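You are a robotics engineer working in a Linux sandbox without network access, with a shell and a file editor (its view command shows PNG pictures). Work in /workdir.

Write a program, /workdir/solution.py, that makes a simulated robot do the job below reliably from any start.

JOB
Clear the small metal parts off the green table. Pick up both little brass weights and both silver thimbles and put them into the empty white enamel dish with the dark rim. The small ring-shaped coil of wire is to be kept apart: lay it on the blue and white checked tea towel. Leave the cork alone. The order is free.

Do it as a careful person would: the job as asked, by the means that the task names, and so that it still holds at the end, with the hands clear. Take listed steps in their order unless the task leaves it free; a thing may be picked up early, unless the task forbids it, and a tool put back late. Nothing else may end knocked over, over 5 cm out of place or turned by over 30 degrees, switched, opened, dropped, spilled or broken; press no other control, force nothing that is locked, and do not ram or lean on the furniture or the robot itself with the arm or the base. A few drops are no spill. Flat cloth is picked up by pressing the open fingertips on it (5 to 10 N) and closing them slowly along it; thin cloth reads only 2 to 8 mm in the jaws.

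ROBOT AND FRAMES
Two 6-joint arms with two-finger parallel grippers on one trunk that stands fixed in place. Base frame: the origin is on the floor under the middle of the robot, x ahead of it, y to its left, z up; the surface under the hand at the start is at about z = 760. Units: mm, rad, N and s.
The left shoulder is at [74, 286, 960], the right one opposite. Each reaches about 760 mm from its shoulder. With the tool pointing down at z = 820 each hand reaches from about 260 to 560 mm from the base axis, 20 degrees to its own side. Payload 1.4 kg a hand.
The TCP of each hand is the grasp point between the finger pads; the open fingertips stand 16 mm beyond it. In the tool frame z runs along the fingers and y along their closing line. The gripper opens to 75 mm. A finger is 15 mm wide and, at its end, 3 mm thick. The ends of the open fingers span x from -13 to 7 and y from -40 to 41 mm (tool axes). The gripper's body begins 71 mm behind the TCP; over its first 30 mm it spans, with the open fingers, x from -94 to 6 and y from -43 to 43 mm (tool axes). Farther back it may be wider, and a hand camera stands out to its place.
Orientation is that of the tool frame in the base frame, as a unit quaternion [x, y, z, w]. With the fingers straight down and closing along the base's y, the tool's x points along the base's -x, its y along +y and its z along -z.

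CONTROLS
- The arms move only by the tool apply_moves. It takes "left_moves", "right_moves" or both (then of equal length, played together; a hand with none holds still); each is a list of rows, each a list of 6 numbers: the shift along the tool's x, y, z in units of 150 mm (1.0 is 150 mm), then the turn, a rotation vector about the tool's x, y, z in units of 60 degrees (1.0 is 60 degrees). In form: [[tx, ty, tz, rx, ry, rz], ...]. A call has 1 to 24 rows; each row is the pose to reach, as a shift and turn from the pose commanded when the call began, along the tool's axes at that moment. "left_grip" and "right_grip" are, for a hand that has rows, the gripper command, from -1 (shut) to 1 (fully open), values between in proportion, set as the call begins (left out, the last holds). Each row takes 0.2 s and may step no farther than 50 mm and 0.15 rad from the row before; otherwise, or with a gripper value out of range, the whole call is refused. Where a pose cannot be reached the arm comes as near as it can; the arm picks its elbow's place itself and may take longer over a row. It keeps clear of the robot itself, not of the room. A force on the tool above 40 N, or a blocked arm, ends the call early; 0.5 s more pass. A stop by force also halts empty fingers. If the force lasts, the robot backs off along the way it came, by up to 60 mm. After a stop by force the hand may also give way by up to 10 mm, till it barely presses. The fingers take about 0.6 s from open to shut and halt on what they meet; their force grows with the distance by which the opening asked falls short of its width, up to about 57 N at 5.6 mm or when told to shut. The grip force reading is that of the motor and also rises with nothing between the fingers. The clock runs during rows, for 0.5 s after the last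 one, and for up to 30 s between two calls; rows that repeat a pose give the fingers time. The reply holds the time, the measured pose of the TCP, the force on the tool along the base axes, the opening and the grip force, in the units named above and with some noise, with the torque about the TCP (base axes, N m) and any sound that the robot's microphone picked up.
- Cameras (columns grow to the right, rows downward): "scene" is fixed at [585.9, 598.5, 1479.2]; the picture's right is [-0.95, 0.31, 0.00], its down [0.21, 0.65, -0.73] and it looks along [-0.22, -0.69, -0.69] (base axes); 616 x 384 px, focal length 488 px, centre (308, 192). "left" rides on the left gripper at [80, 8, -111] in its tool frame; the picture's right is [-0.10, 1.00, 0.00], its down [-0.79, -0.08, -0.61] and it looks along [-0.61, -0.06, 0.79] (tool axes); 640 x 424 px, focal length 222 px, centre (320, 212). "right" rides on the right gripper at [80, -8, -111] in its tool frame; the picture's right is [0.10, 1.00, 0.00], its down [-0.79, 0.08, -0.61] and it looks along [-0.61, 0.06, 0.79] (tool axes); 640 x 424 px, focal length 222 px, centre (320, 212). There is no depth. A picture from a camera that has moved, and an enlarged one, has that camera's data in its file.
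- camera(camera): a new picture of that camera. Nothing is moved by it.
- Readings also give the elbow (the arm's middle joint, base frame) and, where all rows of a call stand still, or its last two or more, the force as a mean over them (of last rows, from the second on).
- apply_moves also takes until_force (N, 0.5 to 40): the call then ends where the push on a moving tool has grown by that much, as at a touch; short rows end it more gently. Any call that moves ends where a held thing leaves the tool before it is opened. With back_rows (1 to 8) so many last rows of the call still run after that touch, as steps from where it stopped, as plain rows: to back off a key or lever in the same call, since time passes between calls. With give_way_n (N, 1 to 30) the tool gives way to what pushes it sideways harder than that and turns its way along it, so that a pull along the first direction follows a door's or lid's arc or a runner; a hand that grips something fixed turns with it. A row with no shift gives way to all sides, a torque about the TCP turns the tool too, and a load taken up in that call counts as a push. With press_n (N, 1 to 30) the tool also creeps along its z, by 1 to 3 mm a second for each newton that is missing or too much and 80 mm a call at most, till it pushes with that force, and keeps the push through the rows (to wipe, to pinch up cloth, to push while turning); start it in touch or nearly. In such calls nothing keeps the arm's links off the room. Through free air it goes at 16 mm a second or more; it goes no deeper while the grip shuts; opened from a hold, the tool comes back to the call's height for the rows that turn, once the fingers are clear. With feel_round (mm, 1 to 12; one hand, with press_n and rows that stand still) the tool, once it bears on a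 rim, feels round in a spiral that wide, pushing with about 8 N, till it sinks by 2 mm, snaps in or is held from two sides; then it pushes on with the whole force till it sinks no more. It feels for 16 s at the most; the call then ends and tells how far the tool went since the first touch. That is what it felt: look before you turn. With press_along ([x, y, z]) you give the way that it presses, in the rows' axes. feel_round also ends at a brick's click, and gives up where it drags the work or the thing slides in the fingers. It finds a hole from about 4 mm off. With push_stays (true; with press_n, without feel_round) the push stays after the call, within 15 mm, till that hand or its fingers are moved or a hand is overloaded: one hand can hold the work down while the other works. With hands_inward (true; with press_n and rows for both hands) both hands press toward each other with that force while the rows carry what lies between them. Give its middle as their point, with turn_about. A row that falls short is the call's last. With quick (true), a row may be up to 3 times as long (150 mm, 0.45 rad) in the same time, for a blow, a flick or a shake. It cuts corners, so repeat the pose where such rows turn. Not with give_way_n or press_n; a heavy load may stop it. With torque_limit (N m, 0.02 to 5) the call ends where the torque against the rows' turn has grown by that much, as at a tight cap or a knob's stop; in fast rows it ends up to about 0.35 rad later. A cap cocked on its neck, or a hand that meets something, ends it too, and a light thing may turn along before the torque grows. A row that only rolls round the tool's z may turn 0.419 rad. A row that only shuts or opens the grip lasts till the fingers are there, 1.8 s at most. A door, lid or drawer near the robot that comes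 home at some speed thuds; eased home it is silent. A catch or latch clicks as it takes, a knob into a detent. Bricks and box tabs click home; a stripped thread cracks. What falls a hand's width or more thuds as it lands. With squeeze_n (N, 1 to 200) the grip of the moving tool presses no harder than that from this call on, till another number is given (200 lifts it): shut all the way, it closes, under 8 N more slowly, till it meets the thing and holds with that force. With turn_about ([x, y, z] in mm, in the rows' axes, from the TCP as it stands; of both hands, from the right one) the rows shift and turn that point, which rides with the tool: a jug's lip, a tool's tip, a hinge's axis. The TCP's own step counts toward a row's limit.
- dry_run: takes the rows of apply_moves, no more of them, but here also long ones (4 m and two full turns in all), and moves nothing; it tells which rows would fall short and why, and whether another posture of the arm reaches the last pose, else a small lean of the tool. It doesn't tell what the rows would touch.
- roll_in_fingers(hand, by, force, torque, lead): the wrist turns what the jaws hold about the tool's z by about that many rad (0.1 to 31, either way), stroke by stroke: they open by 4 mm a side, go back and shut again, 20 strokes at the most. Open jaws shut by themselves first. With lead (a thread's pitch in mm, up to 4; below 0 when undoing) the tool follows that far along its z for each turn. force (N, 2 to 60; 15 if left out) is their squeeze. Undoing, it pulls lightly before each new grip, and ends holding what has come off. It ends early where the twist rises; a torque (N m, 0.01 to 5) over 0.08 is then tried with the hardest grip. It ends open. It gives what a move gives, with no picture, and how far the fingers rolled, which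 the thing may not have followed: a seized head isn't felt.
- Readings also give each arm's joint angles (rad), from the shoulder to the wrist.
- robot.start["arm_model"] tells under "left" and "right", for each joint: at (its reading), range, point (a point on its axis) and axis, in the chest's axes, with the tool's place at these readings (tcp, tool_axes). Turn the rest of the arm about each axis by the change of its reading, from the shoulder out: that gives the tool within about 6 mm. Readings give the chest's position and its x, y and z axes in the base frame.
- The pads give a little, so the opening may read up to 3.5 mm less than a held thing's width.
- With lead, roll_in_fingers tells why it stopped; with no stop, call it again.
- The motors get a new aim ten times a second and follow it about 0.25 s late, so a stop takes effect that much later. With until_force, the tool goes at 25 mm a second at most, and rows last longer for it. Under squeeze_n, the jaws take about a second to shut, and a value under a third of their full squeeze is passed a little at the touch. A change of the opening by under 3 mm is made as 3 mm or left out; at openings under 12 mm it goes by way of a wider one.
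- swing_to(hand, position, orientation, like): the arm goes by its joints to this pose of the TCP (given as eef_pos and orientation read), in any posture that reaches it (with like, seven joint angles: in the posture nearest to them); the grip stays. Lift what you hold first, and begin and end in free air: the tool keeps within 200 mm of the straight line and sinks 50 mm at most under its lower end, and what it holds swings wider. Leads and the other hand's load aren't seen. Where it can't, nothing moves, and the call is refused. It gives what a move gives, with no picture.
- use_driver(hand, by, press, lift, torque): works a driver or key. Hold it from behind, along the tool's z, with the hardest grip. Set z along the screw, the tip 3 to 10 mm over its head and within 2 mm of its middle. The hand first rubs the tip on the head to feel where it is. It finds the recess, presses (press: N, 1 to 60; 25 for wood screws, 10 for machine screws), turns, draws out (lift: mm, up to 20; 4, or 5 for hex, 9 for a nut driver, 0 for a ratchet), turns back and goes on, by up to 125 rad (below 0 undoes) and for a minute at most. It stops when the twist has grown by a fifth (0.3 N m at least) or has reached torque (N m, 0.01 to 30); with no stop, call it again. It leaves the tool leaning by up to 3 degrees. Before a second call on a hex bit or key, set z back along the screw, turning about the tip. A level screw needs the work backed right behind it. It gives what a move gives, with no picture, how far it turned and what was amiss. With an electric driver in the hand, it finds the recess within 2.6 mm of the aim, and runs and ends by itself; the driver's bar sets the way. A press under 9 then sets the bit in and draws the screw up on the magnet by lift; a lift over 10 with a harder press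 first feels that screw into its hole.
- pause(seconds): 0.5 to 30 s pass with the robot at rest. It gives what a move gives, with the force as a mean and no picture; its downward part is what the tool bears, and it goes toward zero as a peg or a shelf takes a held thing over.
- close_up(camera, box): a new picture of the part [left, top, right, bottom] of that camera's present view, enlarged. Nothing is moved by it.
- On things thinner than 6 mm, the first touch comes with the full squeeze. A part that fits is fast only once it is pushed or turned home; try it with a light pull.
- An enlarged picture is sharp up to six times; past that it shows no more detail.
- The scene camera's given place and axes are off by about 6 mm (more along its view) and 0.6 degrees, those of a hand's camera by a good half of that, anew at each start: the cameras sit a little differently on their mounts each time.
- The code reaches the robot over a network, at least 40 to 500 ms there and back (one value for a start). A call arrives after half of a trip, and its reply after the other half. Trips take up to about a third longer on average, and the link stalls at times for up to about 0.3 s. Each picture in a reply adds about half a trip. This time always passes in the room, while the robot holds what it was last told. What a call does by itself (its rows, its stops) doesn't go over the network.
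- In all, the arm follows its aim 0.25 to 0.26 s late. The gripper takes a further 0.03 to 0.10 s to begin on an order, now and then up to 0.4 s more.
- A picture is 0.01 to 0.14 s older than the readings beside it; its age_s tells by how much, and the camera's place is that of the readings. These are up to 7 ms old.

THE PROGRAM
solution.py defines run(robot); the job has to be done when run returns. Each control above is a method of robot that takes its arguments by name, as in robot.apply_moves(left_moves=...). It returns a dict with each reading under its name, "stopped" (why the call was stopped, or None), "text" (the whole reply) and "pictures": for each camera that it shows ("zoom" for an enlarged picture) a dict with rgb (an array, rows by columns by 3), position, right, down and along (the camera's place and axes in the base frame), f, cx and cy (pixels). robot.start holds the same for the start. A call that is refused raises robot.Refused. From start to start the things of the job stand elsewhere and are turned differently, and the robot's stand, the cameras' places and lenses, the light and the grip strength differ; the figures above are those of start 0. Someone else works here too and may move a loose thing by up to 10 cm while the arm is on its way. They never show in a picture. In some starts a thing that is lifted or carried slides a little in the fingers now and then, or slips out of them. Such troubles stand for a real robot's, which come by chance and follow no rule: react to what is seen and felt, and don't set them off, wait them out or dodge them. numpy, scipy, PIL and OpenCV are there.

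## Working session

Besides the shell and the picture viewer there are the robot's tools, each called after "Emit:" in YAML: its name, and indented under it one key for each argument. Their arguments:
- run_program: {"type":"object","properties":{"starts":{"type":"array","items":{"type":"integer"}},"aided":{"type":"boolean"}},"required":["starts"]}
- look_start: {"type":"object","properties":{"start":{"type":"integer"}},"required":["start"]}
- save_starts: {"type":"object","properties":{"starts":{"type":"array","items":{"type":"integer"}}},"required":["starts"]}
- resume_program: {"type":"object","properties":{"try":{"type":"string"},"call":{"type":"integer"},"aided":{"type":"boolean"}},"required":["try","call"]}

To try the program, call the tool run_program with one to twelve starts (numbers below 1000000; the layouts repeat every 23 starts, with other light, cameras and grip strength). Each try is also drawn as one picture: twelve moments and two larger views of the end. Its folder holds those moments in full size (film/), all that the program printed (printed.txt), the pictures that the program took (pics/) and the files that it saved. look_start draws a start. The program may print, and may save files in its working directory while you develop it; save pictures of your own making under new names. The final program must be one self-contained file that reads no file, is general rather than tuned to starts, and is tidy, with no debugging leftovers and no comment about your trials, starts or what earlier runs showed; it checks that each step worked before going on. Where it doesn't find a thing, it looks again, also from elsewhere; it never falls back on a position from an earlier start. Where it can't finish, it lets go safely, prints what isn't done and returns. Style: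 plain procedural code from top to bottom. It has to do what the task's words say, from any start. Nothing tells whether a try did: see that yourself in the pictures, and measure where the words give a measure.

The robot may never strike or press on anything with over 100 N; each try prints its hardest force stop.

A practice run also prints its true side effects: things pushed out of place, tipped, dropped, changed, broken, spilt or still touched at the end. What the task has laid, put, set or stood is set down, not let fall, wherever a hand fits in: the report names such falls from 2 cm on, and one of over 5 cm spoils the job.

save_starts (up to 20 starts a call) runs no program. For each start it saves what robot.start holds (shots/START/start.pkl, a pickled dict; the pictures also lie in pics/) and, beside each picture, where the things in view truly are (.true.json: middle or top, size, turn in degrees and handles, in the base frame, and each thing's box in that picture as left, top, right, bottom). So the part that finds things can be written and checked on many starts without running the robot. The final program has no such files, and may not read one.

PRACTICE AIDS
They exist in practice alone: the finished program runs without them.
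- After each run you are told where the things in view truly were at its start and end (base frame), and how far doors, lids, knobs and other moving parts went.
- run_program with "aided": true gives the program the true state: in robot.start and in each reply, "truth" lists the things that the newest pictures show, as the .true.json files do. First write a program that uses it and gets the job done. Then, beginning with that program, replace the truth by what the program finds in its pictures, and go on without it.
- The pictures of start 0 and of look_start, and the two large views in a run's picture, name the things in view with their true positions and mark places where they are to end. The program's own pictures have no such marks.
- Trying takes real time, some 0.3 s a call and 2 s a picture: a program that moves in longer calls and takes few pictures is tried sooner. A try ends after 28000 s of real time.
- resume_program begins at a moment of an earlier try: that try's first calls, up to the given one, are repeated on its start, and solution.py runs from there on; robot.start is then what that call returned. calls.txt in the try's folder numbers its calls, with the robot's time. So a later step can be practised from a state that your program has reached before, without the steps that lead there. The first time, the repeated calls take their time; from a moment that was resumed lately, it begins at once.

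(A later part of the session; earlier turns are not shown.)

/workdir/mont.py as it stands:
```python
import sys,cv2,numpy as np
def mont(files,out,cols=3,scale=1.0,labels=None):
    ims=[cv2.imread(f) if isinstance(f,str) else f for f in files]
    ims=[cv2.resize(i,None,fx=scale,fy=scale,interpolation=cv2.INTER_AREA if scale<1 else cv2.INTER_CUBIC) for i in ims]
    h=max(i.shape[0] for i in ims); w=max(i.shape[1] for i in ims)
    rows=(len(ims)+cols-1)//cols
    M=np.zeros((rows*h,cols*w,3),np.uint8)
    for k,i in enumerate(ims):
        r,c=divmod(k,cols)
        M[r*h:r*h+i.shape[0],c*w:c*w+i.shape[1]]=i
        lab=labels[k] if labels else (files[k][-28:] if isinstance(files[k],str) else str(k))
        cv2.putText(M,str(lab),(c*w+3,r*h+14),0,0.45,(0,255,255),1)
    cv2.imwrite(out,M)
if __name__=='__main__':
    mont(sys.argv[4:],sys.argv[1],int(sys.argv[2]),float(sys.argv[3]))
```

View /workdir/my/s1.png

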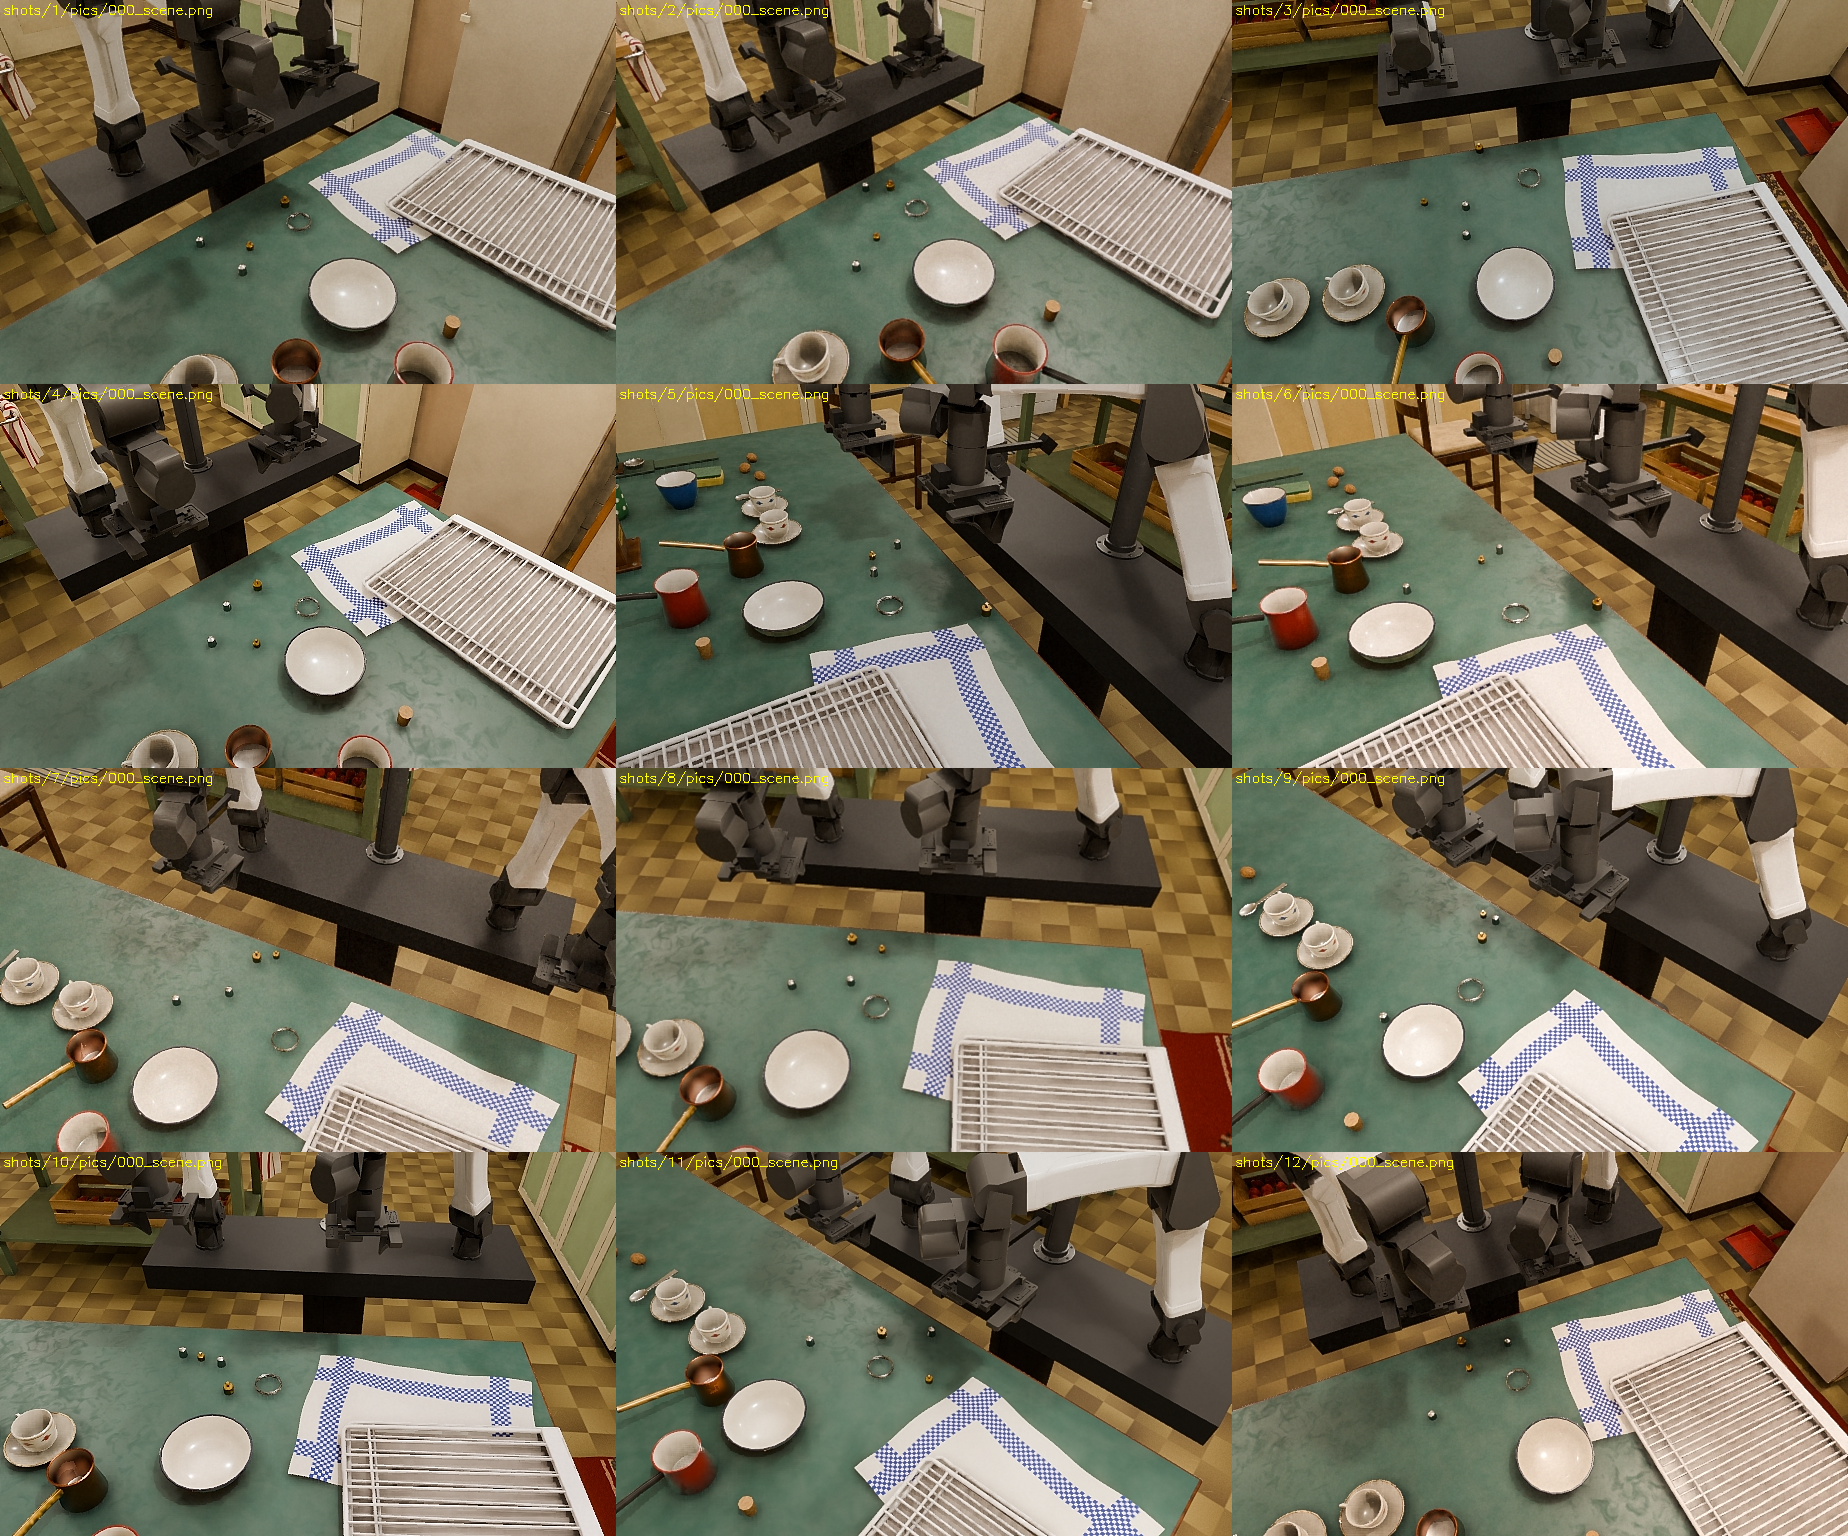

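View /workdir/my/s2.png

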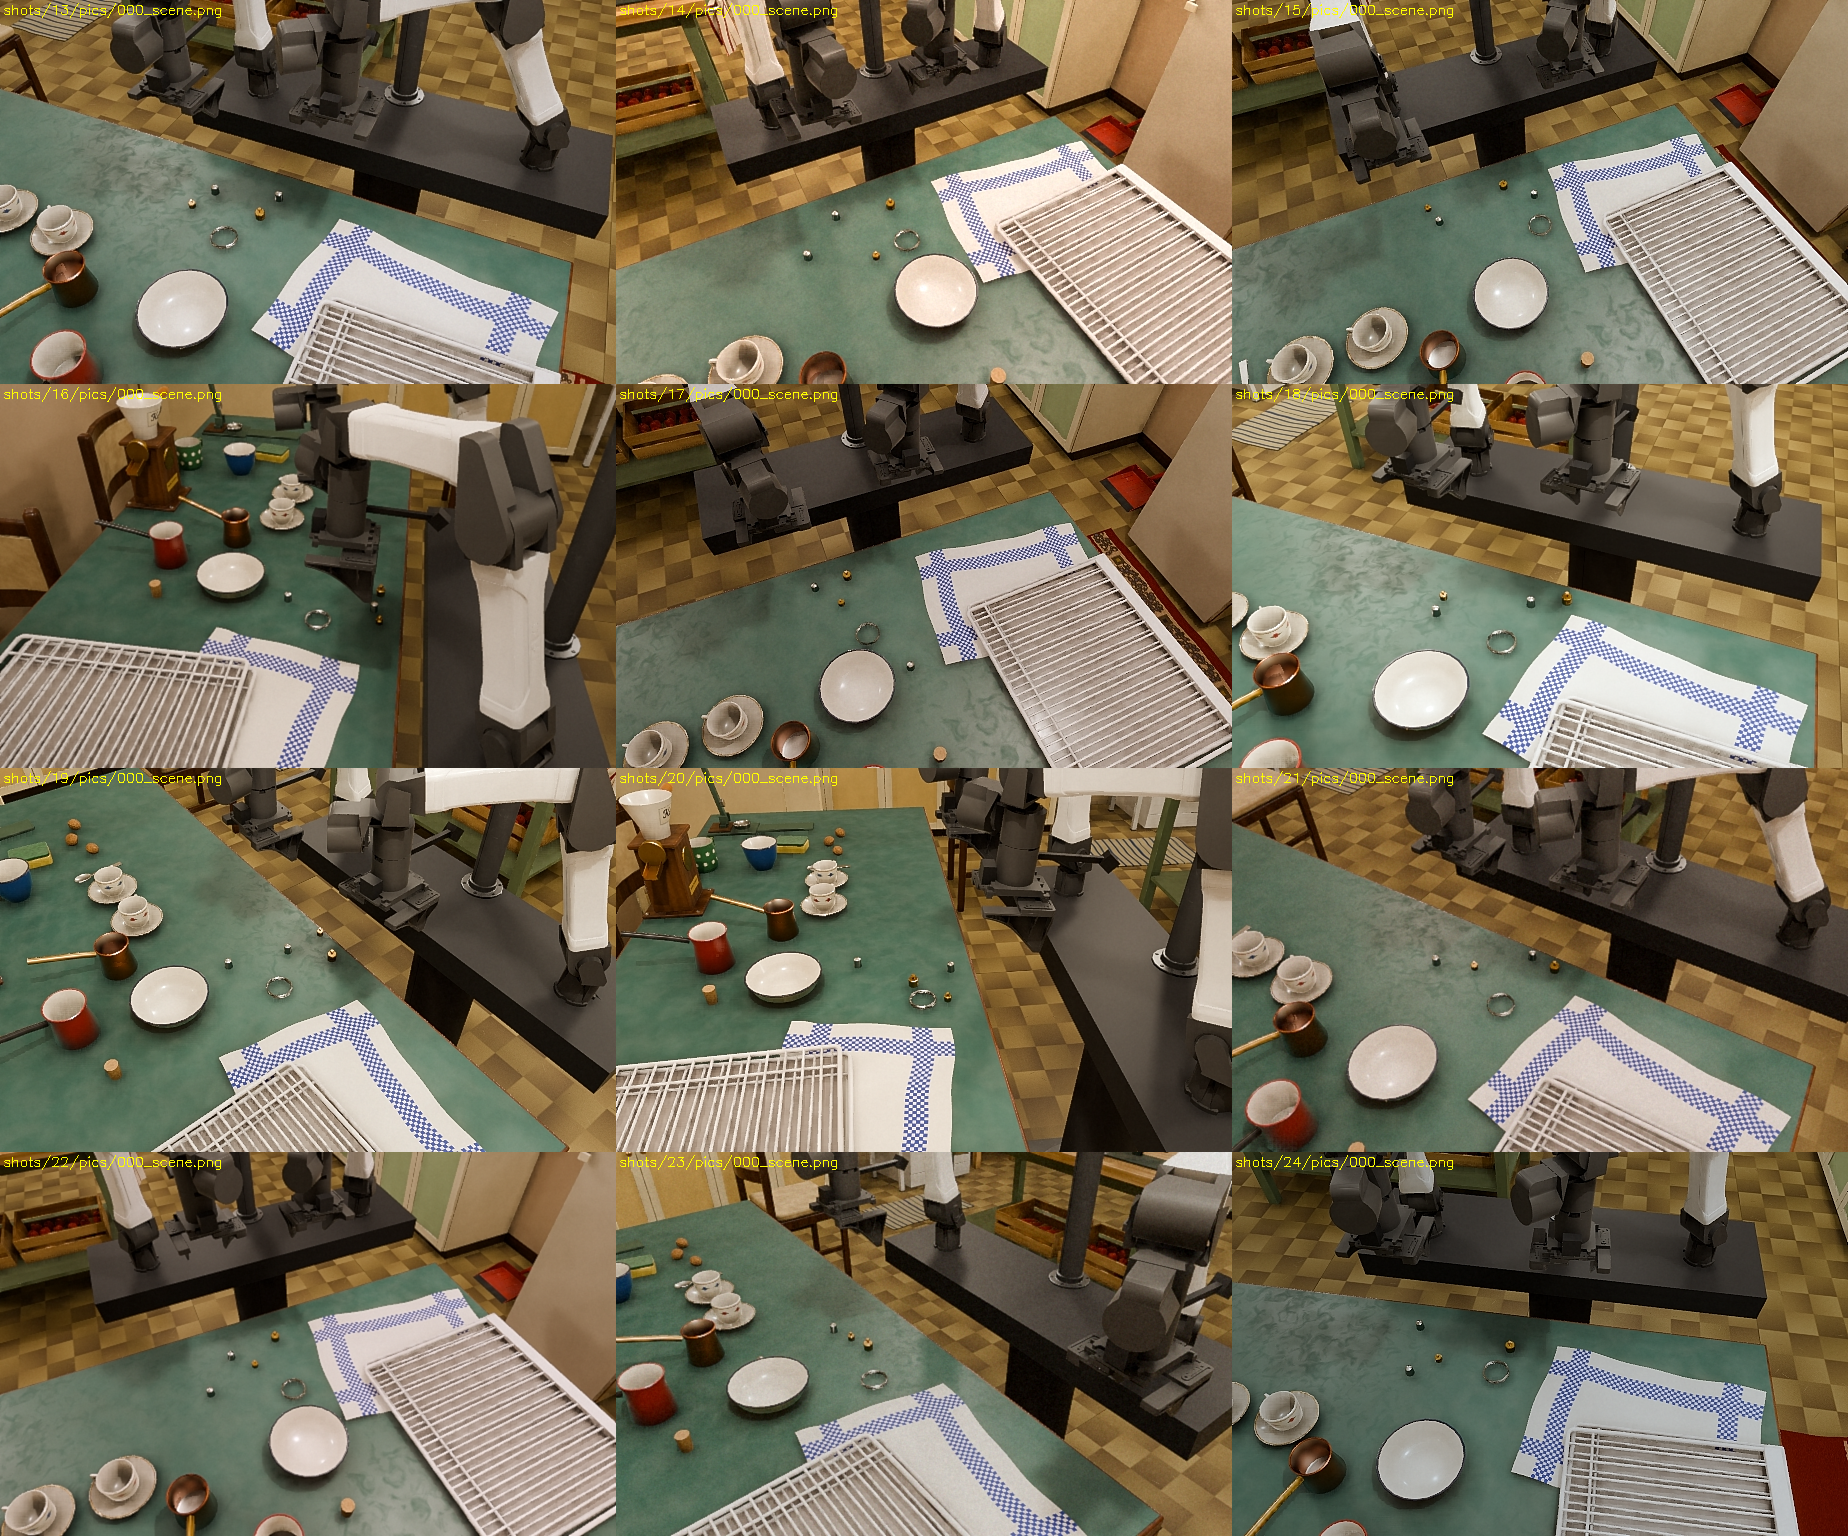

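```bash
cd /workdir; python3 mont.py my/s1.png 3 1 $(for i in 1 3 5 7 12 20; do echo shots/$i/pics/000_right.png; done)
python3 - <<'E'
import pickle,numpy as np,json
for i in [0,1,7]:
    s=pickle.load(open(f'shots/{i}/start.pkl','rb'))
    from scipy.spatial.transform import Rotation as R
    for h in ['left','right']:
        Rm=R.from_quat(s[h+'_orientation']).as_matrix(); p=np.array(s[h+'_eef_pos']); c=s['pictures'][h]
        print(i,h,np.round(Rm.T@(c['position']-p),1),np.round(Rm.T@c['right'],3),np.round(Rm.T@c['down'],3),np.round(Rm.T@c['along'],3))
for i in range(23):
    for t in json.load(open(f'shots/{i}/pics/000_right.true.json'))['things']:
        if t['name'] in('nut dish','coil of wire'): print(i,t['name'],t['size'],t['foot_top_z'],t['tilt'],end=' | ')
        if t['name']=='tea towel': print(t['corners'],end=' | ')
    print()
E
```

```text
0 left [  80.7    7.3 -110.6] [-0.095  0.995 -0.001] [-0.787 -0.076 -0.613] [-0.61  -0.058  0.79 ]
0 right [  80.    -9.2 -110.9] [ 0.098  0.995 -0.002] [-0.787  0.076 -0.612] [-0.609  0.062  0.791]
1 left [  81.     8.2 -110.3] [-0.097  0.995 -0.   ] [-0.786 -0.077 -0.613] [-0.61 -0.06  0.79]
1 right [  81.5   -8.2 -110.7] [0.099 0.995 0.001] [-0.786  0.079 -0.613] [-0.61  0.06  0.79]
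7 left [  80.1    7.5 -110.6] [-0.098  0.995 -0.002] [-0.788 -0.079 -0.611] [-0.608 -0.059  0.792]
7 right [  80.5   -9.1 -110.6] [ 0.098  0.995 -0.   ] [-0.787  0.078 -0.612] [-0.609  0.06   0.791]
0 coil of wire [54.0, 54.0, 10.0] [759.0, 770.0] 1 | [[668.0, 399.0, 761.0], [375.0, 445.0, 761.0], [326.0, 25.0, 761.0], [617.0, -18.0, 767.0]] | 0 nut dish [150.0, 150.0, 41.0] [760.0, 801.0] 0 | 
1 coil of wire [54.0, 54.0, 10.0] [759.0, 770.0] 1 | [[618.0, 399.0, 761.0], [325.0, 445.0, 761.0], [276.0, 25.0, 761.0], [567.0, -18.0, 767.0]] | 1 nut dish [150.0, 150.0, 41.0] [760.0, 801.0] 0 | 
2 coil of wire [54.0, 54.0, 10.0] [759.0, 770.0] 1 | [[668.0, 399.0, 761.0], [375.0, 445.0, 761.0], [326.0, 25.0, 761.0], [617.0, -18.0, 767.0]] | 2 nut dish [150.0, 150.0, 41.0] [760.0, 801.0] 0 | 
3 coil of wire [54.0, 54.0, 10.0] [759.0, 770.0] 1 | [[668.0, 349.0, 761.0], [375.0, 395.0, 761.0], [326.0, -25.0, 761.0], [617.0, -68.0, 767.0]] | 3 nut dish [150.0, 150.0, 41.0] [760.0, 801.0] 0 | 
4 coil of wire [54.0, 54.0, 10.0] [759.0, 770.0] 1 | [[668.0, 399.0, 761.0], [375.0, 445.0, 761.0], [326.0, 25.0, 761.0], [617.0, -18.0, 767.0]] | 4 nut dish [150.0, 150.0, 41.0] [760.0, 801.0] 0 | 
5 coil of wire [54.0, 54.0, 10.0] [759.0, 770.0] 1 | [[618.0, 349.0, 761.0], [325.0, 395.0, 761.0], [276.0, -25.0, 761.0], [567.0, -68.0, 767.0]] | 5 nut dish [150.0, 150.0, 41.0] [760.0, 801.0] 0 | 
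6 coil of wire [54.0, 54.0, 10.0] [759.0, 770.0] 1 | [[668.0, 399.0, 761.0], [375.0, 445.0, 761.0], [326.0, 25.0, 761.0], [617.0, -18.0, 767.0]] | 6 nut dish [150.0, 150.0, 41.0] [760.0, 801.0] 0 | 
7 coil of wire [54.0, 54.0, 10.0] [759.0, 770.0] 1 | [[668.0, 449.0, 761.0], [375.0, 495.0, 761.0], [326.0, 75.0, 761.0], [617.0, 32.0, 767.0]] | 7 nut dish [150.0, 150.0, 41.0] [760.0, 801.0] 0 | 
8 coil of wire [54.0, 54.0, 10.0] [759.0, 770.0] 1 | [[668.0, 349.0, 761.0], [375.0, 395.0, 761.0], [326.0, -25.0, 761.0], [617.0, -68.0, 767.0]] | 8 nut dish [150.0, 150.0, 41.0] [760.0, 801.0] 0 | 
9 coil of wire [54.0, 54.0, 10.0] [759.0, 770.0] 1 | [[668.0, 399.0, 761.0], [375.0, 445.0, 761.0], [326.0, 25.0, 761.0], [617.0, -18.0, 767.0]] | 9 nut dish [150.0, 150.0, 41.0] [760.0, 801.0] 0 | 
10 coil of wire [54.0, 54.0, 10.0] [759.0, 770.0] 1 | [[668.0, 349.0, 761.0], [375.0, 395.0, 761.0], [326.0, -25.0, 761.0], [617.0, -68.0, 767.0]] | 10 nut dish [150.0, 150.0, 41.0] [760.0, 801.0] 0 | 
11 coil of wire [54.0, 54.0, 10.0] [759.0, 770.0] 1 | [[618.0, 399.0, 761.0], [325.0, 445.0, 761.0], [276.0, 25.0, 761.0], [567.0, -18.0, 767.0]] | 11 nut dish [150.0, 150.0, 41.0] [760.0, 801.0] 0 | 
12 coil of wire [54.0, 54.0, 10.0] [759.0, 770.0] 1 | [[618.0, 449.0, 761.0], [325.0, 495.0, 761.0], [276.0, 75.0, 761.0], [567.0, 32.0, 767.0]] | 12 nut dish [150.0, 150.0, 41.0] [760.0, 801.0] 0 | 
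13 coil of wire [54.0, 54.0, 10.0] [759.0, 770.0] 1 | [[618.0, 349.0, 761.0], [325.0, 395.0, 761.0], [276.0, -25.0, 761.0], [567.0, -68.0, 767.0]] | 13 nut dish [150.0, 150.0, 41.0] [760.0, 801.0] 0 | 
14 coil of wire [54.0, 54.0, 10.0] [759.0, 770.0] 1 | [[668.0, 349.0, 761.0], [375.0, 395.0, 761.0], [326.0, -25.0, 761.0], [617.0, -68.0, 767.0]] | 14 nut dish [150.0, 150.0, 41.0] [760.0, 801.0] 0 | 
15 coil of wire [54.0, 54.0, 10.0] [759.0, 770.0] 1 | [[668.0, 399.0, 761.0], [375.0, 445.0, 761.0], [326.0, 25.0, 761.0], [617.0, -18.0, 767.0]] | 15 nut dish [150.0, 150.0, 41.0] [760.0, 801.0] 0 | 
16 coil of wire [54.0, 54.0, 10.0] [759.0, 770.0] 1 | [[618.0, 399.0, 761.0], [325.0, 445.0, 761.0], [276.0, 25.0, 761.0], [567.0, -18.0, 767.0]] | 16 nut dish [150.0, 150.0, 41.0] [760.0, 801.0] 0 | 
17 coil of wire [54.0, 54.0, 10.0] [759.0, 770.0] 1 | [[668.0, 399.0, 761.0], [375.0, 445.0, 761.0], [326.0, 25.0, 761.0], [617.0, -18.0, 767.0]] | 17 nut dish [150.0, 150.0, 41.0] [760.0, 801.0] 0 | 
18 coil of wire [54.0, 54.0, 10.0] [759.0, 770.0] 1 | [[668.0, 399.0, 761.0], [375.0, 445.0, 761.0], [326.0, 25.0, 761.0], [617.0, -18.0, 767.0]] | 18 nut dish [150.0, 150.0, 41.0] [760.0, 801.0] 0 | 
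19 coil of wire [54.0, 54.0, 10.0] [759.0, 770.0] 1 | [[668.0, 399.0, 761.0], [375.0, 445.0, 761.0], [326.0, 25.0, 761.0], [617.0, -18.0, 767.0]] | 19 nut dish [150.0, 150.0, 41.0] [760.0, 801.0] 0 | 
20 coil of wire [54.0, 54.0, 10.0] [759.0, 770.0] 1 | [[718.0, 399.0, 761.0], [425.0, 445.0, 761.0], [376.0, 25.0, 761.0], [667.0, -18.0, 767.0]] | 20 nut dish [150.0, 150.0, 41.0] [760.0, 801.0] 0 | 
21 coil of wire [54.0, 54.0, 10.0] [759.0, 770.0] 1 | [[668.0, 349.0, 761.0], [375.0, 395.0, 761.0], [326.0, -25.0, 761.0], [617.0, -68.0, 767.0]] | 21 nut dish [150.0, 150.0, 41.0] [760.0, 801.0] 0 | 
22 coil of wire [54.0, 54.0, 10.0] [759.0, 770.0] 1 | [[668.0, 399.0, 761.0], [375.0, 445.0, 761.0], [326.0, 25.0, 761.0], [617.0, -18.0, 767.0]] | 22 nut dish [150.0, 150.0, 41.0] [760.0, 801.0] 0 | 
```

View /workdir/my/s1.png

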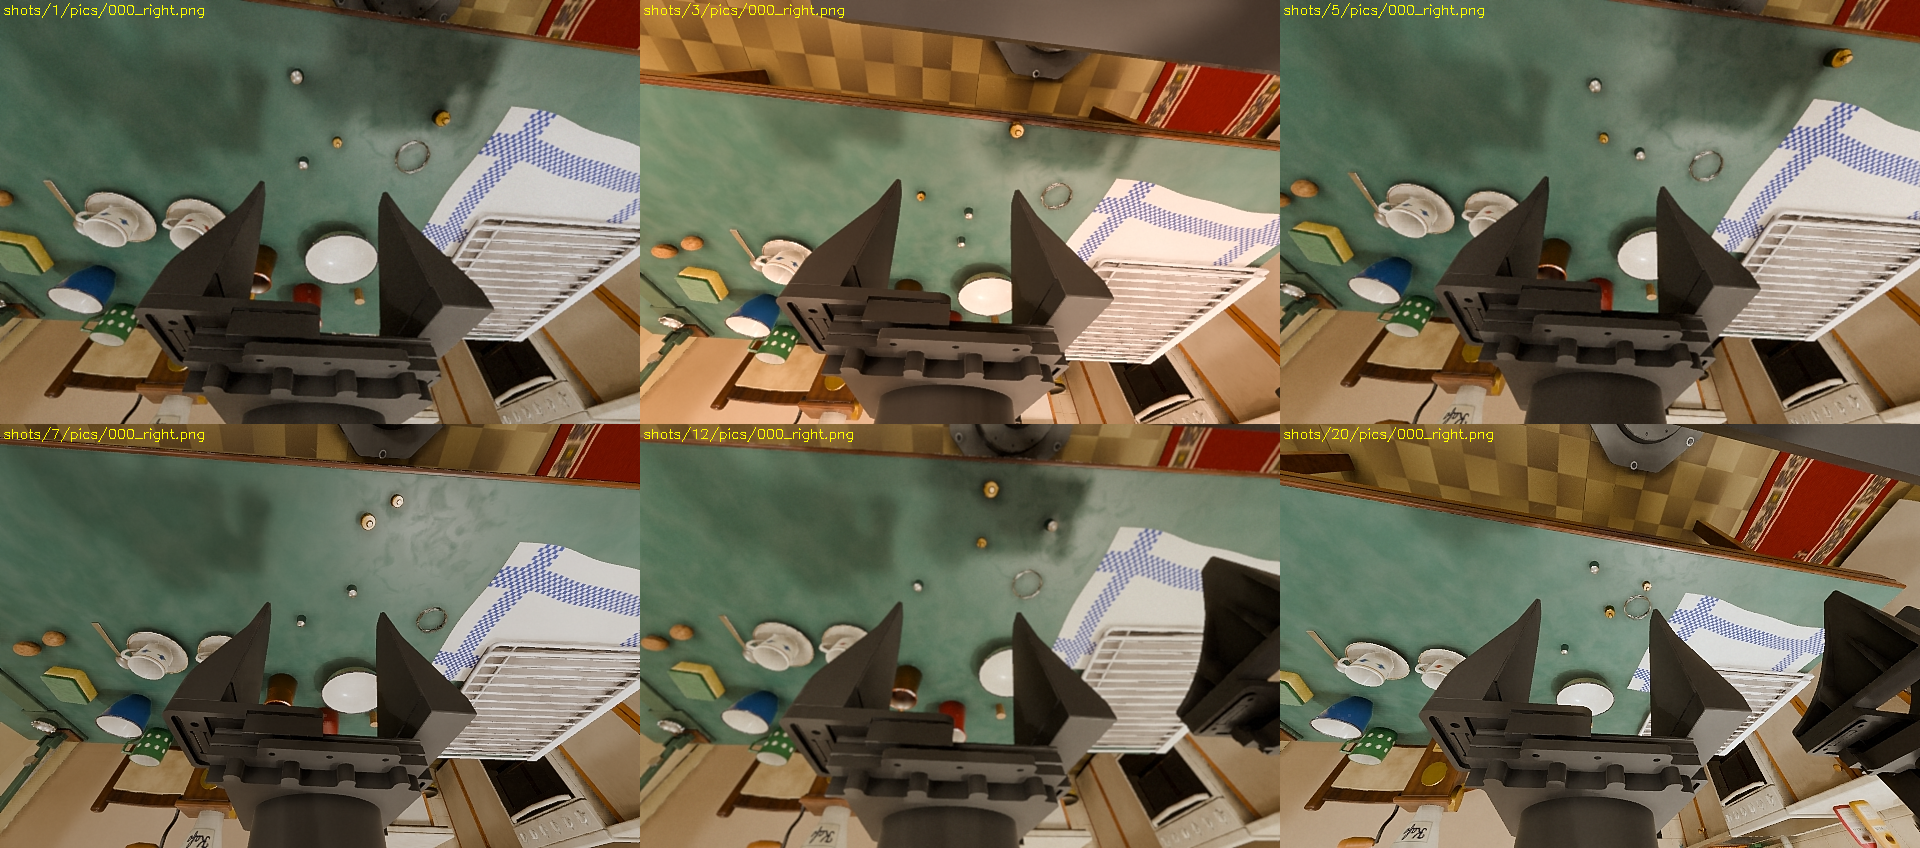

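```bash
cd /workdir; cat > kin.py <<'E'
import numpy as np,pickle
from scipy.spatial.transform import Rotation as Rot
from scipy.optimize import least_squares
s=pickle.load(open('/workdir/shots/0/start.pkl','rb'))
def fk(q,hand='right',s=s):
    m=s['arm_model'][hand]
    R=np.eye(3);t=np.zeros(3)
    for i in range(7):
        a=np.array(m['axis'][i],float)
        if not a.any(): continue
        a/=np.linalg.norm(a)
        Ri=Rot.from_rotvec(a*(q[i]-m['at'][i])).as_matrix(); p=np.array(m['point'][i])
        t=t+R@(p-Ri@p); R=R@Ri
    C=np.array(s['chest axes']).T
    return C@(R@np.array(m['tcp'])+t)+s['chest position'], C@R@np.array(m['tool_axes']).T
def pose(yaw,tilt):
    return (Rot.from_euler('z',yaw)*Rot.from_euler('y',np.pi-tilt)).as_matrix()
def ik(p,R,hand='right',q0=None):
    m=s['arm_model'][hand]; idx=[0,1,3,4,5,6]
    rg=np.array(m['range'])[idx]
    def f(x):
        q=np.zeros(7);q[idx]=x
        a,B=fk(q,hand)
        return np.r_[a-p,200*Rot.from_matrix(B.T@R).as_rotvec()]
    r=least_squares(f,np.array(m['at'] if q0 is None else q0)[idx],bounds=(rg[:,0],rg[:,1]))
    return r.x,np.linalg.norm(r.fun)
if __name__=='__main__':
    for i in range(1,8):
        t=pickle.load(open(f'shots/{i}/start.pkl','rb'))
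        print(fk(t['right_joint angles'])[0]-t['right_eef_pos'])
    print(pose(0,0.3))
    for r in [200,250,300,400,450,500,550,600,650]:
        for tilt in [0,10,20,30,40]:
            q,e=ik(np.array([60+r,-300,776.]),pose(0,np.radians(tilt)))
            print(r,tilt,np.round(q,2),round(e,1))
E
python3 kin.py
cat > solution.py <<'E'
import pickle,time,numpy as np
from scipy.spatial.transform import Rotation as Rot
def pose(yaw,tilt):
    return (Rot.from_euler('z',yaw)*Rot.from_euler('y',np.pi-tilt))
def run(robot):
    log=[]
    def rec(tag,f,**k):
        t=time.time()
        try: r=f(**k)
        except robot.Refused as e:
            print(tag,'REFUSED',e); return None
        log.append((tag,k,r)); print('==',tag,round(time.time()-t,2),r['stopped'],{c:p['rgb'].shape for c,p in r.get('pictures',{}).items()},[x for x in r if x not in robot.start]); print(r['text'])
        return r
    print([a for a in dir(robot) if not a.startswith('_')])
    rec('zoomR',robot.close_up,camera='right',box=[240,140,400,246])
    rec('zoomR2',robot.close_up,camera='right',box=[280,140,380,180])
    rec('zoomS',robot.close_up,camera='scene',box=[240,130,340,250])
    rec('zoomS2',robot.close_up,camera='scene',box=[260,0,520,160])
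    rec('swingL',robot.swing_to,hand='left',position=[280,420,1000],orientation=list(pose(0.4,0).as_quat()))
    rec('cam',robot.camera,camera='scene')
    rec('dry',robot.dry_run,right_moves=[[0,0,1,0,0,0],[-3,0,1,0,0,0]])
    rec('mv',robot.apply_moves,right_moves=[[0,0,.2*k,0,0,0] for k in range(1,5)])
    rec('pause',robot.pause,seconds=1)
    rec('cam',robot.camera,camera='right')
    rec('grip',robot.apply_moves,right_moves=[[0,0,0,0,0,0]],right_grip=-1)
    rec('zoomR',robot.close_up,camera='right',box=[240,140,400,246])
    rec('grip',robot.apply_moves,right_moves=[[0,0,0,0,0,0]],right_grip=0)
    rec('zoomR',robot.close_up,camera='right',box=[240,140,400,246])
    pickle.dump(log,open('log.pkl','wb'))
E
```

```text
[-0.20835755 -0.012702    0.50665387]
[ 0.04714347 -0.05405435  0.04803709]
[-0.50124971 -0.30883002  0.1912513 ]
[-0.1377319   0.14684888  0.04162842]
[-0.53531495  0.26134618  0.05774917]
[-0.22415876 -0.00839781  0.09004402]
[-0.1820108   0.17210197  0.11547313]
[[-0.95533649  0.          0.29552021]
 [ 0.          1.          0.        ]
 [-0.29552021  0.         -0.95533649]]
200 0 [-0.    0.26  2.46  0.42  1.57 -0.  ] 0.0
200 10 [-0.    0.12  2.62  0.23  1.57 -0.  ] 0.0
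200 20 [-0.   -0.02  2.79  0.02  1.57 -0.  ] 0.0
200 30 [-0.   -0.12  2.96 -0.22  1.57 -0.  ] 0.0
200 40 [-0.   -0.15  3.05 -0.41  1.57 -0.  ] 12.2
250 0 [-0.    0.41  2.24  0.5   1.57 -0.  ] 0.0
250 10 [-0.    0.27  2.42  0.28  1.57 -0.  ] 0.0
250 20 [-0.    0.16  2.6   0.04  1.57 -0.  ] 0.0
250 30 [-0.    0.08  2.77 -0.23  1.57 -0.  ] 0.0
250 40 [-0.    0.07  2.94 -0.57  1.57 -0.  ] 0.0
300 0 [-0.    0.55  2.    0.59  1.57 -0.  ] 0.0
300 10 [-0.    0.42  2.2   0.35  1.57 -0.  ] 0.0
300 20 [-0.    0.31  2.39  0.1   1.57 -0.  ] 0.0
300 30 [-0.    0.23  2.57 -0.18  1.57 -0.  ] 0.0
300 40 [-0.    0.21  2.75 -0.51  1.57 -0.  ] 0.0
400 0 [-0.    0.86  1.43  0.85  1.57 -0.  ] 0.0
400 10 [-0.    0.71  1.69  0.57  1.57 -0.  ] 0.0
400 20 [-0.    0.59  1.92  0.28  1.57 -0.  ] 0.0
400 30 [-0.    0.5   2.13 -0.02  1.57 -0.  ] 0.0
400 40 [-0.    0.46  2.32 -0.34  1.57 -0.  ] 0.0
450 0 [-0.    1.07  1.02  1.05  1.57 -0.  ] 0.0
450 10 [-0.    0.88  1.37  0.71  1.57 -0.  ] 0.0
450 20 [-0.    0.74  1.65  0.4   1.57 -0.  ] 0.0
450 30 [-0.    0.64  1.89  0.09  1.57 -0.  ] 0.0
450 40 [-0.    0.58  2.09 -0.23  1.57 -0.  ] 0.0
500 0 [-0.    1.46  0.24  1.41  1.57 -0.  ] 7.1
500 10 [-0.    1.11  0.93  0.92  1.57 -0.  ] 0.0
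500 20 [-0.    0.92  1.32  0.56  1.57 -0.  ] 0.0
500 30 [-0.    0.79  1.6   0.22  1.57 -0.  ] 0.0
500 40 [-0.    0.72  1.84 -0.11  1.57 -0.  ] 0.0
550 0 [-0.    1.46  0.24  1.29  1.57 -0.  ] 38.9
550 10 [-0.    1.46  0.24  1.22  1.57 -0.  ] 12.0
550 20 [-0.    1.16  0.85  0.79  1.57 -0.  ] 0.0
550 30 [-0.    0.97  1.26  0.39  1.57 -0.  ] 0.0
550 40 [-0.    0.87  1.54  0.03  1.57 -0.  ] 0.0
600 0 [-0.    1.47  0.24  1.16  1.57 -0.  ] 70.5
600 10 [-0.    1.47  0.24  1.09  1.57 -0.  ] 43.5
600 20 [-0.    1.47  0.24  1.02  1.57 -0.  ] 16.5
600 30 [-0.    1.23  0.74  0.64  1.57 -0.  ] 0.0
600 40 [-0.    1.05  1.18  0.21  1.57 -0.  ] 0.0
650 0 [-0.    1.48  0.24  1.03  1.57 -0.  ] 102.1
650 10 [-0.    1.48  0.24  0.96  1.57 -0.  ] 75.2
650 20 [-0.    1.49  0.24  0.88  1.57 -0.  ] 48.5
650 30 [-0.    1.5   0.24  0.8   1.57 -0.  ] 22.0
650 40 [-0.    1.37  0.55  0.53  1.57 -0.  ] 0.0
```

Emit:
run_program:
  starts: [0]
  aided: true

```text
start 0: the program ran to its end; ended at 11 s after 14 calls; force stops 0; side effects: none; picture: runs/003_start0/film.png
truly, at the start (base frame, mm): coil of wire middle [429.0, -62.0, 765.0], turned 122.0 degrees; tea towel middle [499.0, 209.0, 761.0], its own corners [[375.0, 445.0, 761.0], [326.0, 25.0, 761.0], [617.0, -18.0, 767.0], [668.0, 399.0, 761.0]], 100% lying open; thimble middle [409.0, -267.0, 770.0], turned -179.0 degrees; nut dish middle [610.0, -140.0, 781.0], turned 93.0 degrees; thimble middle [588.0, -246.0, 770.0], turned -88.0 degrees; fifty gram weight middle [382.0, -162.0, 773.0], turned -3.0 degrees; twenty gram weight middle [394.0, -214.0, 770.0], turned -139.0 degrees; coffee cup middle [575.0, -459.0, 790.0], turned -120.0 degrees; saucer middle [580.0, -450.0, 769.0], turned -103.0 degrees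; coffee pot middle [728.0, -350.0, 810.0], turned -10.0 degrees
truly, at the end (base frame, mm): coil of wire middle [429.0, -62.0, 765.0], turned 122.0 degrees; tea towel middle [499.0, 209.0, 761.0], its own corners [[375.0, 445.0, 761.0], [326.0, 25.0, 761.0], [617.0, -18.0, 767.0], [668.0, 399.0, 761.0]], 100% lying open; thimble middle [409.0, -267.0, 770.0], turned -179.0 degrees; nut dish middle [610.0, -140.0, 781.0], turned 93.0 degrees; thimble middle [588.0, -246.0, 770.0], turned -88.0 degrees; fifty gram weight middle [382.0, -162.0, 773.0], turned -3.0 degrees; twenty gram weight middle [394.0, -214.0, 770.0], turned -139.0 degrees; coffee cup middle [575.0, -459.0, 790.0], turned -120.0 degrees; saucer middle [580.0, -450.0, 769.0], turned -103.0 degrees; coffee pot middle [728.0, -350.0, 810.0], turned -10.0 degrees
 [-0.01, 0.02, 0.02]
right_opening: 75.0
right_finger_force: 0.0
right_joint angles: [0.22, 0.22, 0.0, 2.004, 0.906, 1.566, 0.22]
right_elbow: [136.1, -283.1, 1218.1]
chest position: [-0.0, 0.1, 960.1]
chest axes: [[1.0, 0.0, 0.0], [0.0, 1.0, 0.0], [0.0, 0.0, 1.0]]
== cam 0.76 None {'right': (424, 640, 3)} ['taken']
taken
== grip 1.93 None {} ['left_mean force', 'right_mean force', "right joints allow a turn about the tool's z of"]
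clock: 8.8
left_eef_pos: [282.1, 422.0, 998.5]
left_orientation: [-0.199, 0.98, 0.005, 0.001]
left_ft_force: [2.7, 1.8, 1.1]
left_mean force: [2.88, 1.17, 1.53]
left_moment: [0.09, 0.0, 0.01]
left_opening: 75.0
left_finger_force: 0.0
left_joint angles: [-0.482, 0.093, 0.0, 1.655, 1.391, 1.58, -0.082]
left_elbow: [98.9, 321.2, 1222.9]
right_eef_pos: [319.4, -230.7, 874.6]
right_orientation: [-0.001, 1.0, 0.004, 0.003]
right_ft_force: [-0.4, -1.4, 0.7]
right_mean force: [-1.16, -0.88, 1.12]
right_moment: [0.01, 0.01, 0.04]
right_opening: 0.0
right_finger_force: 39.3
right_joint angles: [0.222, 0.223, 0.0, 2.004, 0.904, 1.566, 0.22]
right_elbow: [137.1, -283.0, 1217.0]
right joints allow a turn about the tool's z of: [1.92, -2.443]
chest position: [-0.0, 0.1, 960.1]
chest axes: [[1.0, 0.0, 0.0], [0.0, 1.0, 0.0], [0.0, 0.0, 1.0]]
== zoomR 0.87 None {'zoom': (424, 640, 3)} ['4.00 times; it has an f, cx and cy of its own']
4.00 times; it has an f, cx and cy of its own
== grip 1.88 None {} ['left_mean force', 'right_mean force', "right joints allow a turn about the tool's z of"]
clock: 10.5
left_eef_pos: [282.0, 422.0, 998.5]
left_orientation: [-0.199, 0.98, 0.005, 0.001]
left_ft_force: [2.9, 1.7, 1.1]
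left_mean force: [2.79, 1.16, 0.88]
left_moment: [0.07, 0.01, 0.04]
left_opening: 75.0
left_finger_force: 0.0
left_joint angles: [-0.482, 0.093, 0.0, 1.655, 1.391, 1.58, -0.082]
left_elbow: [98.9, 321.2, 1222.9]
right_eef_pos: [319.4, -230.7, 874.6]
right_orientation: [0.0, 1.0, 0.004, 0.003]
right_ft_force: [-0.2, -0.1, 0.7]
right_mean force: [-0.01, -0.18, 0.87]
right_moment: [-0.02, 0.0, -0.01]
right_opening: 37.9
right_finger_force: 0.0
right_joint angles: [0.22, 0.223, 0.0, 2.004, 0.904, 1.564, 0.22]
right_elbow: [137.1, -283.0, 1217.0]
right joints allow a turn about the tool's z of: [1.92, -2.443]
chest position: [-0.0, 0.1, 960.1]
chest axes: [[1.0, 0.0, 0.0], [0.0, 1.0, 0.0], [0.0, 0.0, 1.0]]
== zoomR 0.7 None {'zoom': (424, 640, 3)} ['4.00 times; it has an f, cx and cy of its own']
4.00 times; it has an f, cx and cy of its own
```

```bash
cd /workdir; ls runs/003_start0 runs/003_start0/pics; cat runs/003_start0/calls.txt; grep -v -E '^(left_|chest|right_(moment|elbow|finger))' runs/003_start0/printed.txt | head -70; python3 mont.py my/s1.png 3 1 runs/003_start0/pics/00[1-9]*.png runs/003_start0/pics/01*.png
```

```text
runs/003_start0:
calls.txt
film
film.png
log.pkl
pics
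printed.txt
solution.py

runs/003_start0/pics:
000_left.json
000_left.png
000_right.json
000_right.png
000_scene.json
000_scene.png
001_zoom.json
001_zoom.png
002_zoom.json
002_zoom.png
003_zoom.json
003_zoom.png
004_zoom.json
004_zoom.png
006_scene.json
006_scene.png
010_right.json
010_right.png
013_zoom.json
013_zoom.png
015_zoom.json
015_zoom.png
1 0.1 s close_up
2 0.5 s close_up
3 0.9 s close_up
4 1.3 s close_up
5 3.2 s swing_to
6 3.5 s camera
7 3.8 s dry_run
8 5.4 s apply_moves
9 7.1 s pause
10 7.3 s camera
11 8.8 s apply_moves
12 9.1 s close_up
13 10.5 s apply_moves
14 10.8 s close_up
['Refused', 'start']
== zoomR 0.79 None {'zoom': (424, 640, 3)} ['4.00 times; it has an f, cx and cy of its own']
4.00 times; it has an f, cx and cy of its own
== zoomR2 0.87 None {'zoom': (424, 640, 3)} ['6.40 times; it has an f, cx and cy of its own']
6.40 times; it has an f, cx and cy of its own
== zoomS 0.88 None {'zoom': (384, 616, 3)} ['3.20 times; it has an f, cx and cy of its own']
3.20 times; it has an f, cx and cy of its own
== zoomS2 0.88 None {'zoom': (384, 616, 3)} ['2.37 times; it has an f, cx and cy of its own']
2.37 times; it has an f, cx and cy of its own
== swingL 2.76 None {} []
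clock: 3.2
right_eef_pos: [318.7, -232.1, 992.6]
right_orientation: [0.0, 1.0, 0.004, 0.001]
right_ft_force: [-0.1, 0.0, 0.4]
right_opening: 75.0
right_joint angles: [0.216, 0.143, 0.0, 1.621, 1.375, 1.566, 0.218]
== cam 0.83 None {'scene': (384, 616, 3)} ['taken']
taken
== dry 0.57 None {} ['right hand would fall short']
right hand would fall short: row 2 (row 2: joint 4 at its end (1 is at the shoulder); short by 235.0 mm and 0.0 rad; no clear posture reaches the last pose from here)
== mv 2.14 None {} ["right joints allow a turn about the tool's z of"]
clock: 5.4
right_eef_pos: [320.3, -231.1, 875.8]
right_orientation: [0.0, 1.0, 0.004, 0.006]
right_ft_force: [-0.7, -0.2, 3.4]
right_opening: 75.0
right_joint angles: [0.22, 0.22, 0.0, 2.002, 0.906, 1.566, 0.22]
right joints allow a turn about the tool's z of: [1.92, -2.443]
== pause 2.25 None {} ['left_mean force', 'right_mean force']
clock: 7.1
right_eef_pos: [320.2, -231.1, 875.7]
right_orientation: [0.0, 1.0, 0.004, 0.006]
right_ft_force: [0.2, -1.4, 2.0]
right_mean force: [-0.31, -0.64, 1.5]
right_opening: 75.0
right_joint angles: [0.22, 0.22, 0.0, 2.004, 0.906, 1.566, 0.22]
== cam 0.76 None {'right': (424, 640, 3)} ['taken']
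taken
== grip 1.93 None {} ['left_mean force', 'right_mean force', "right joints allow a turn about the tool's z of"]
clock: 8.8
right_eef_pos: [319.4, -230.7, 874.6]
right_orientation: [-0.001, 1.0, 0.004, 0.003]
right_ft_force: [-0.4, -1.4, 0.7]
right_mean force: [-1.16, -0.88, 1.12]
right_opening: 0.0
right_joint angles: [0.222, 0.223, 0.0, 2.004, 0.904, 1.566, 0.22]
right joints allow a turn about the tool's z of: [1.92, -2.443]
== zoomR 0.87 None {'zoom': (424, 640, 3)} ['4.00 times; it has an f, cx and cy of its own']
4.00 times; it has an f, cx and cy of its own
== grip 1.88 None {} ['left_mean force', 'right_mean force', "right joints allow a turn about the tool's z of"]
clock: 10.5
right_eef_pos: [319.4, -230.7, 874.6]
right_orientation: [0.0, 1.0, 0.004, 0.003]
right_ft_force: [-0.2, -0.1, 0.7]
right_mean force: [-0.01, -0.18, 0.87]
right_opening: 37.9
right_joint angles: [0.22, 0.223, 0.0, 2.004, 0.904, 1.564, 0.22]
right joints allow a turn about the tool's z of: [1.92, -2.443]
== zoomR 0.7 None {'zoom': (424, 640, 3)} ['4.00 times; it has an f, cx and cy of its own']
4.00 times; it has an f, cx and cy of its own
```

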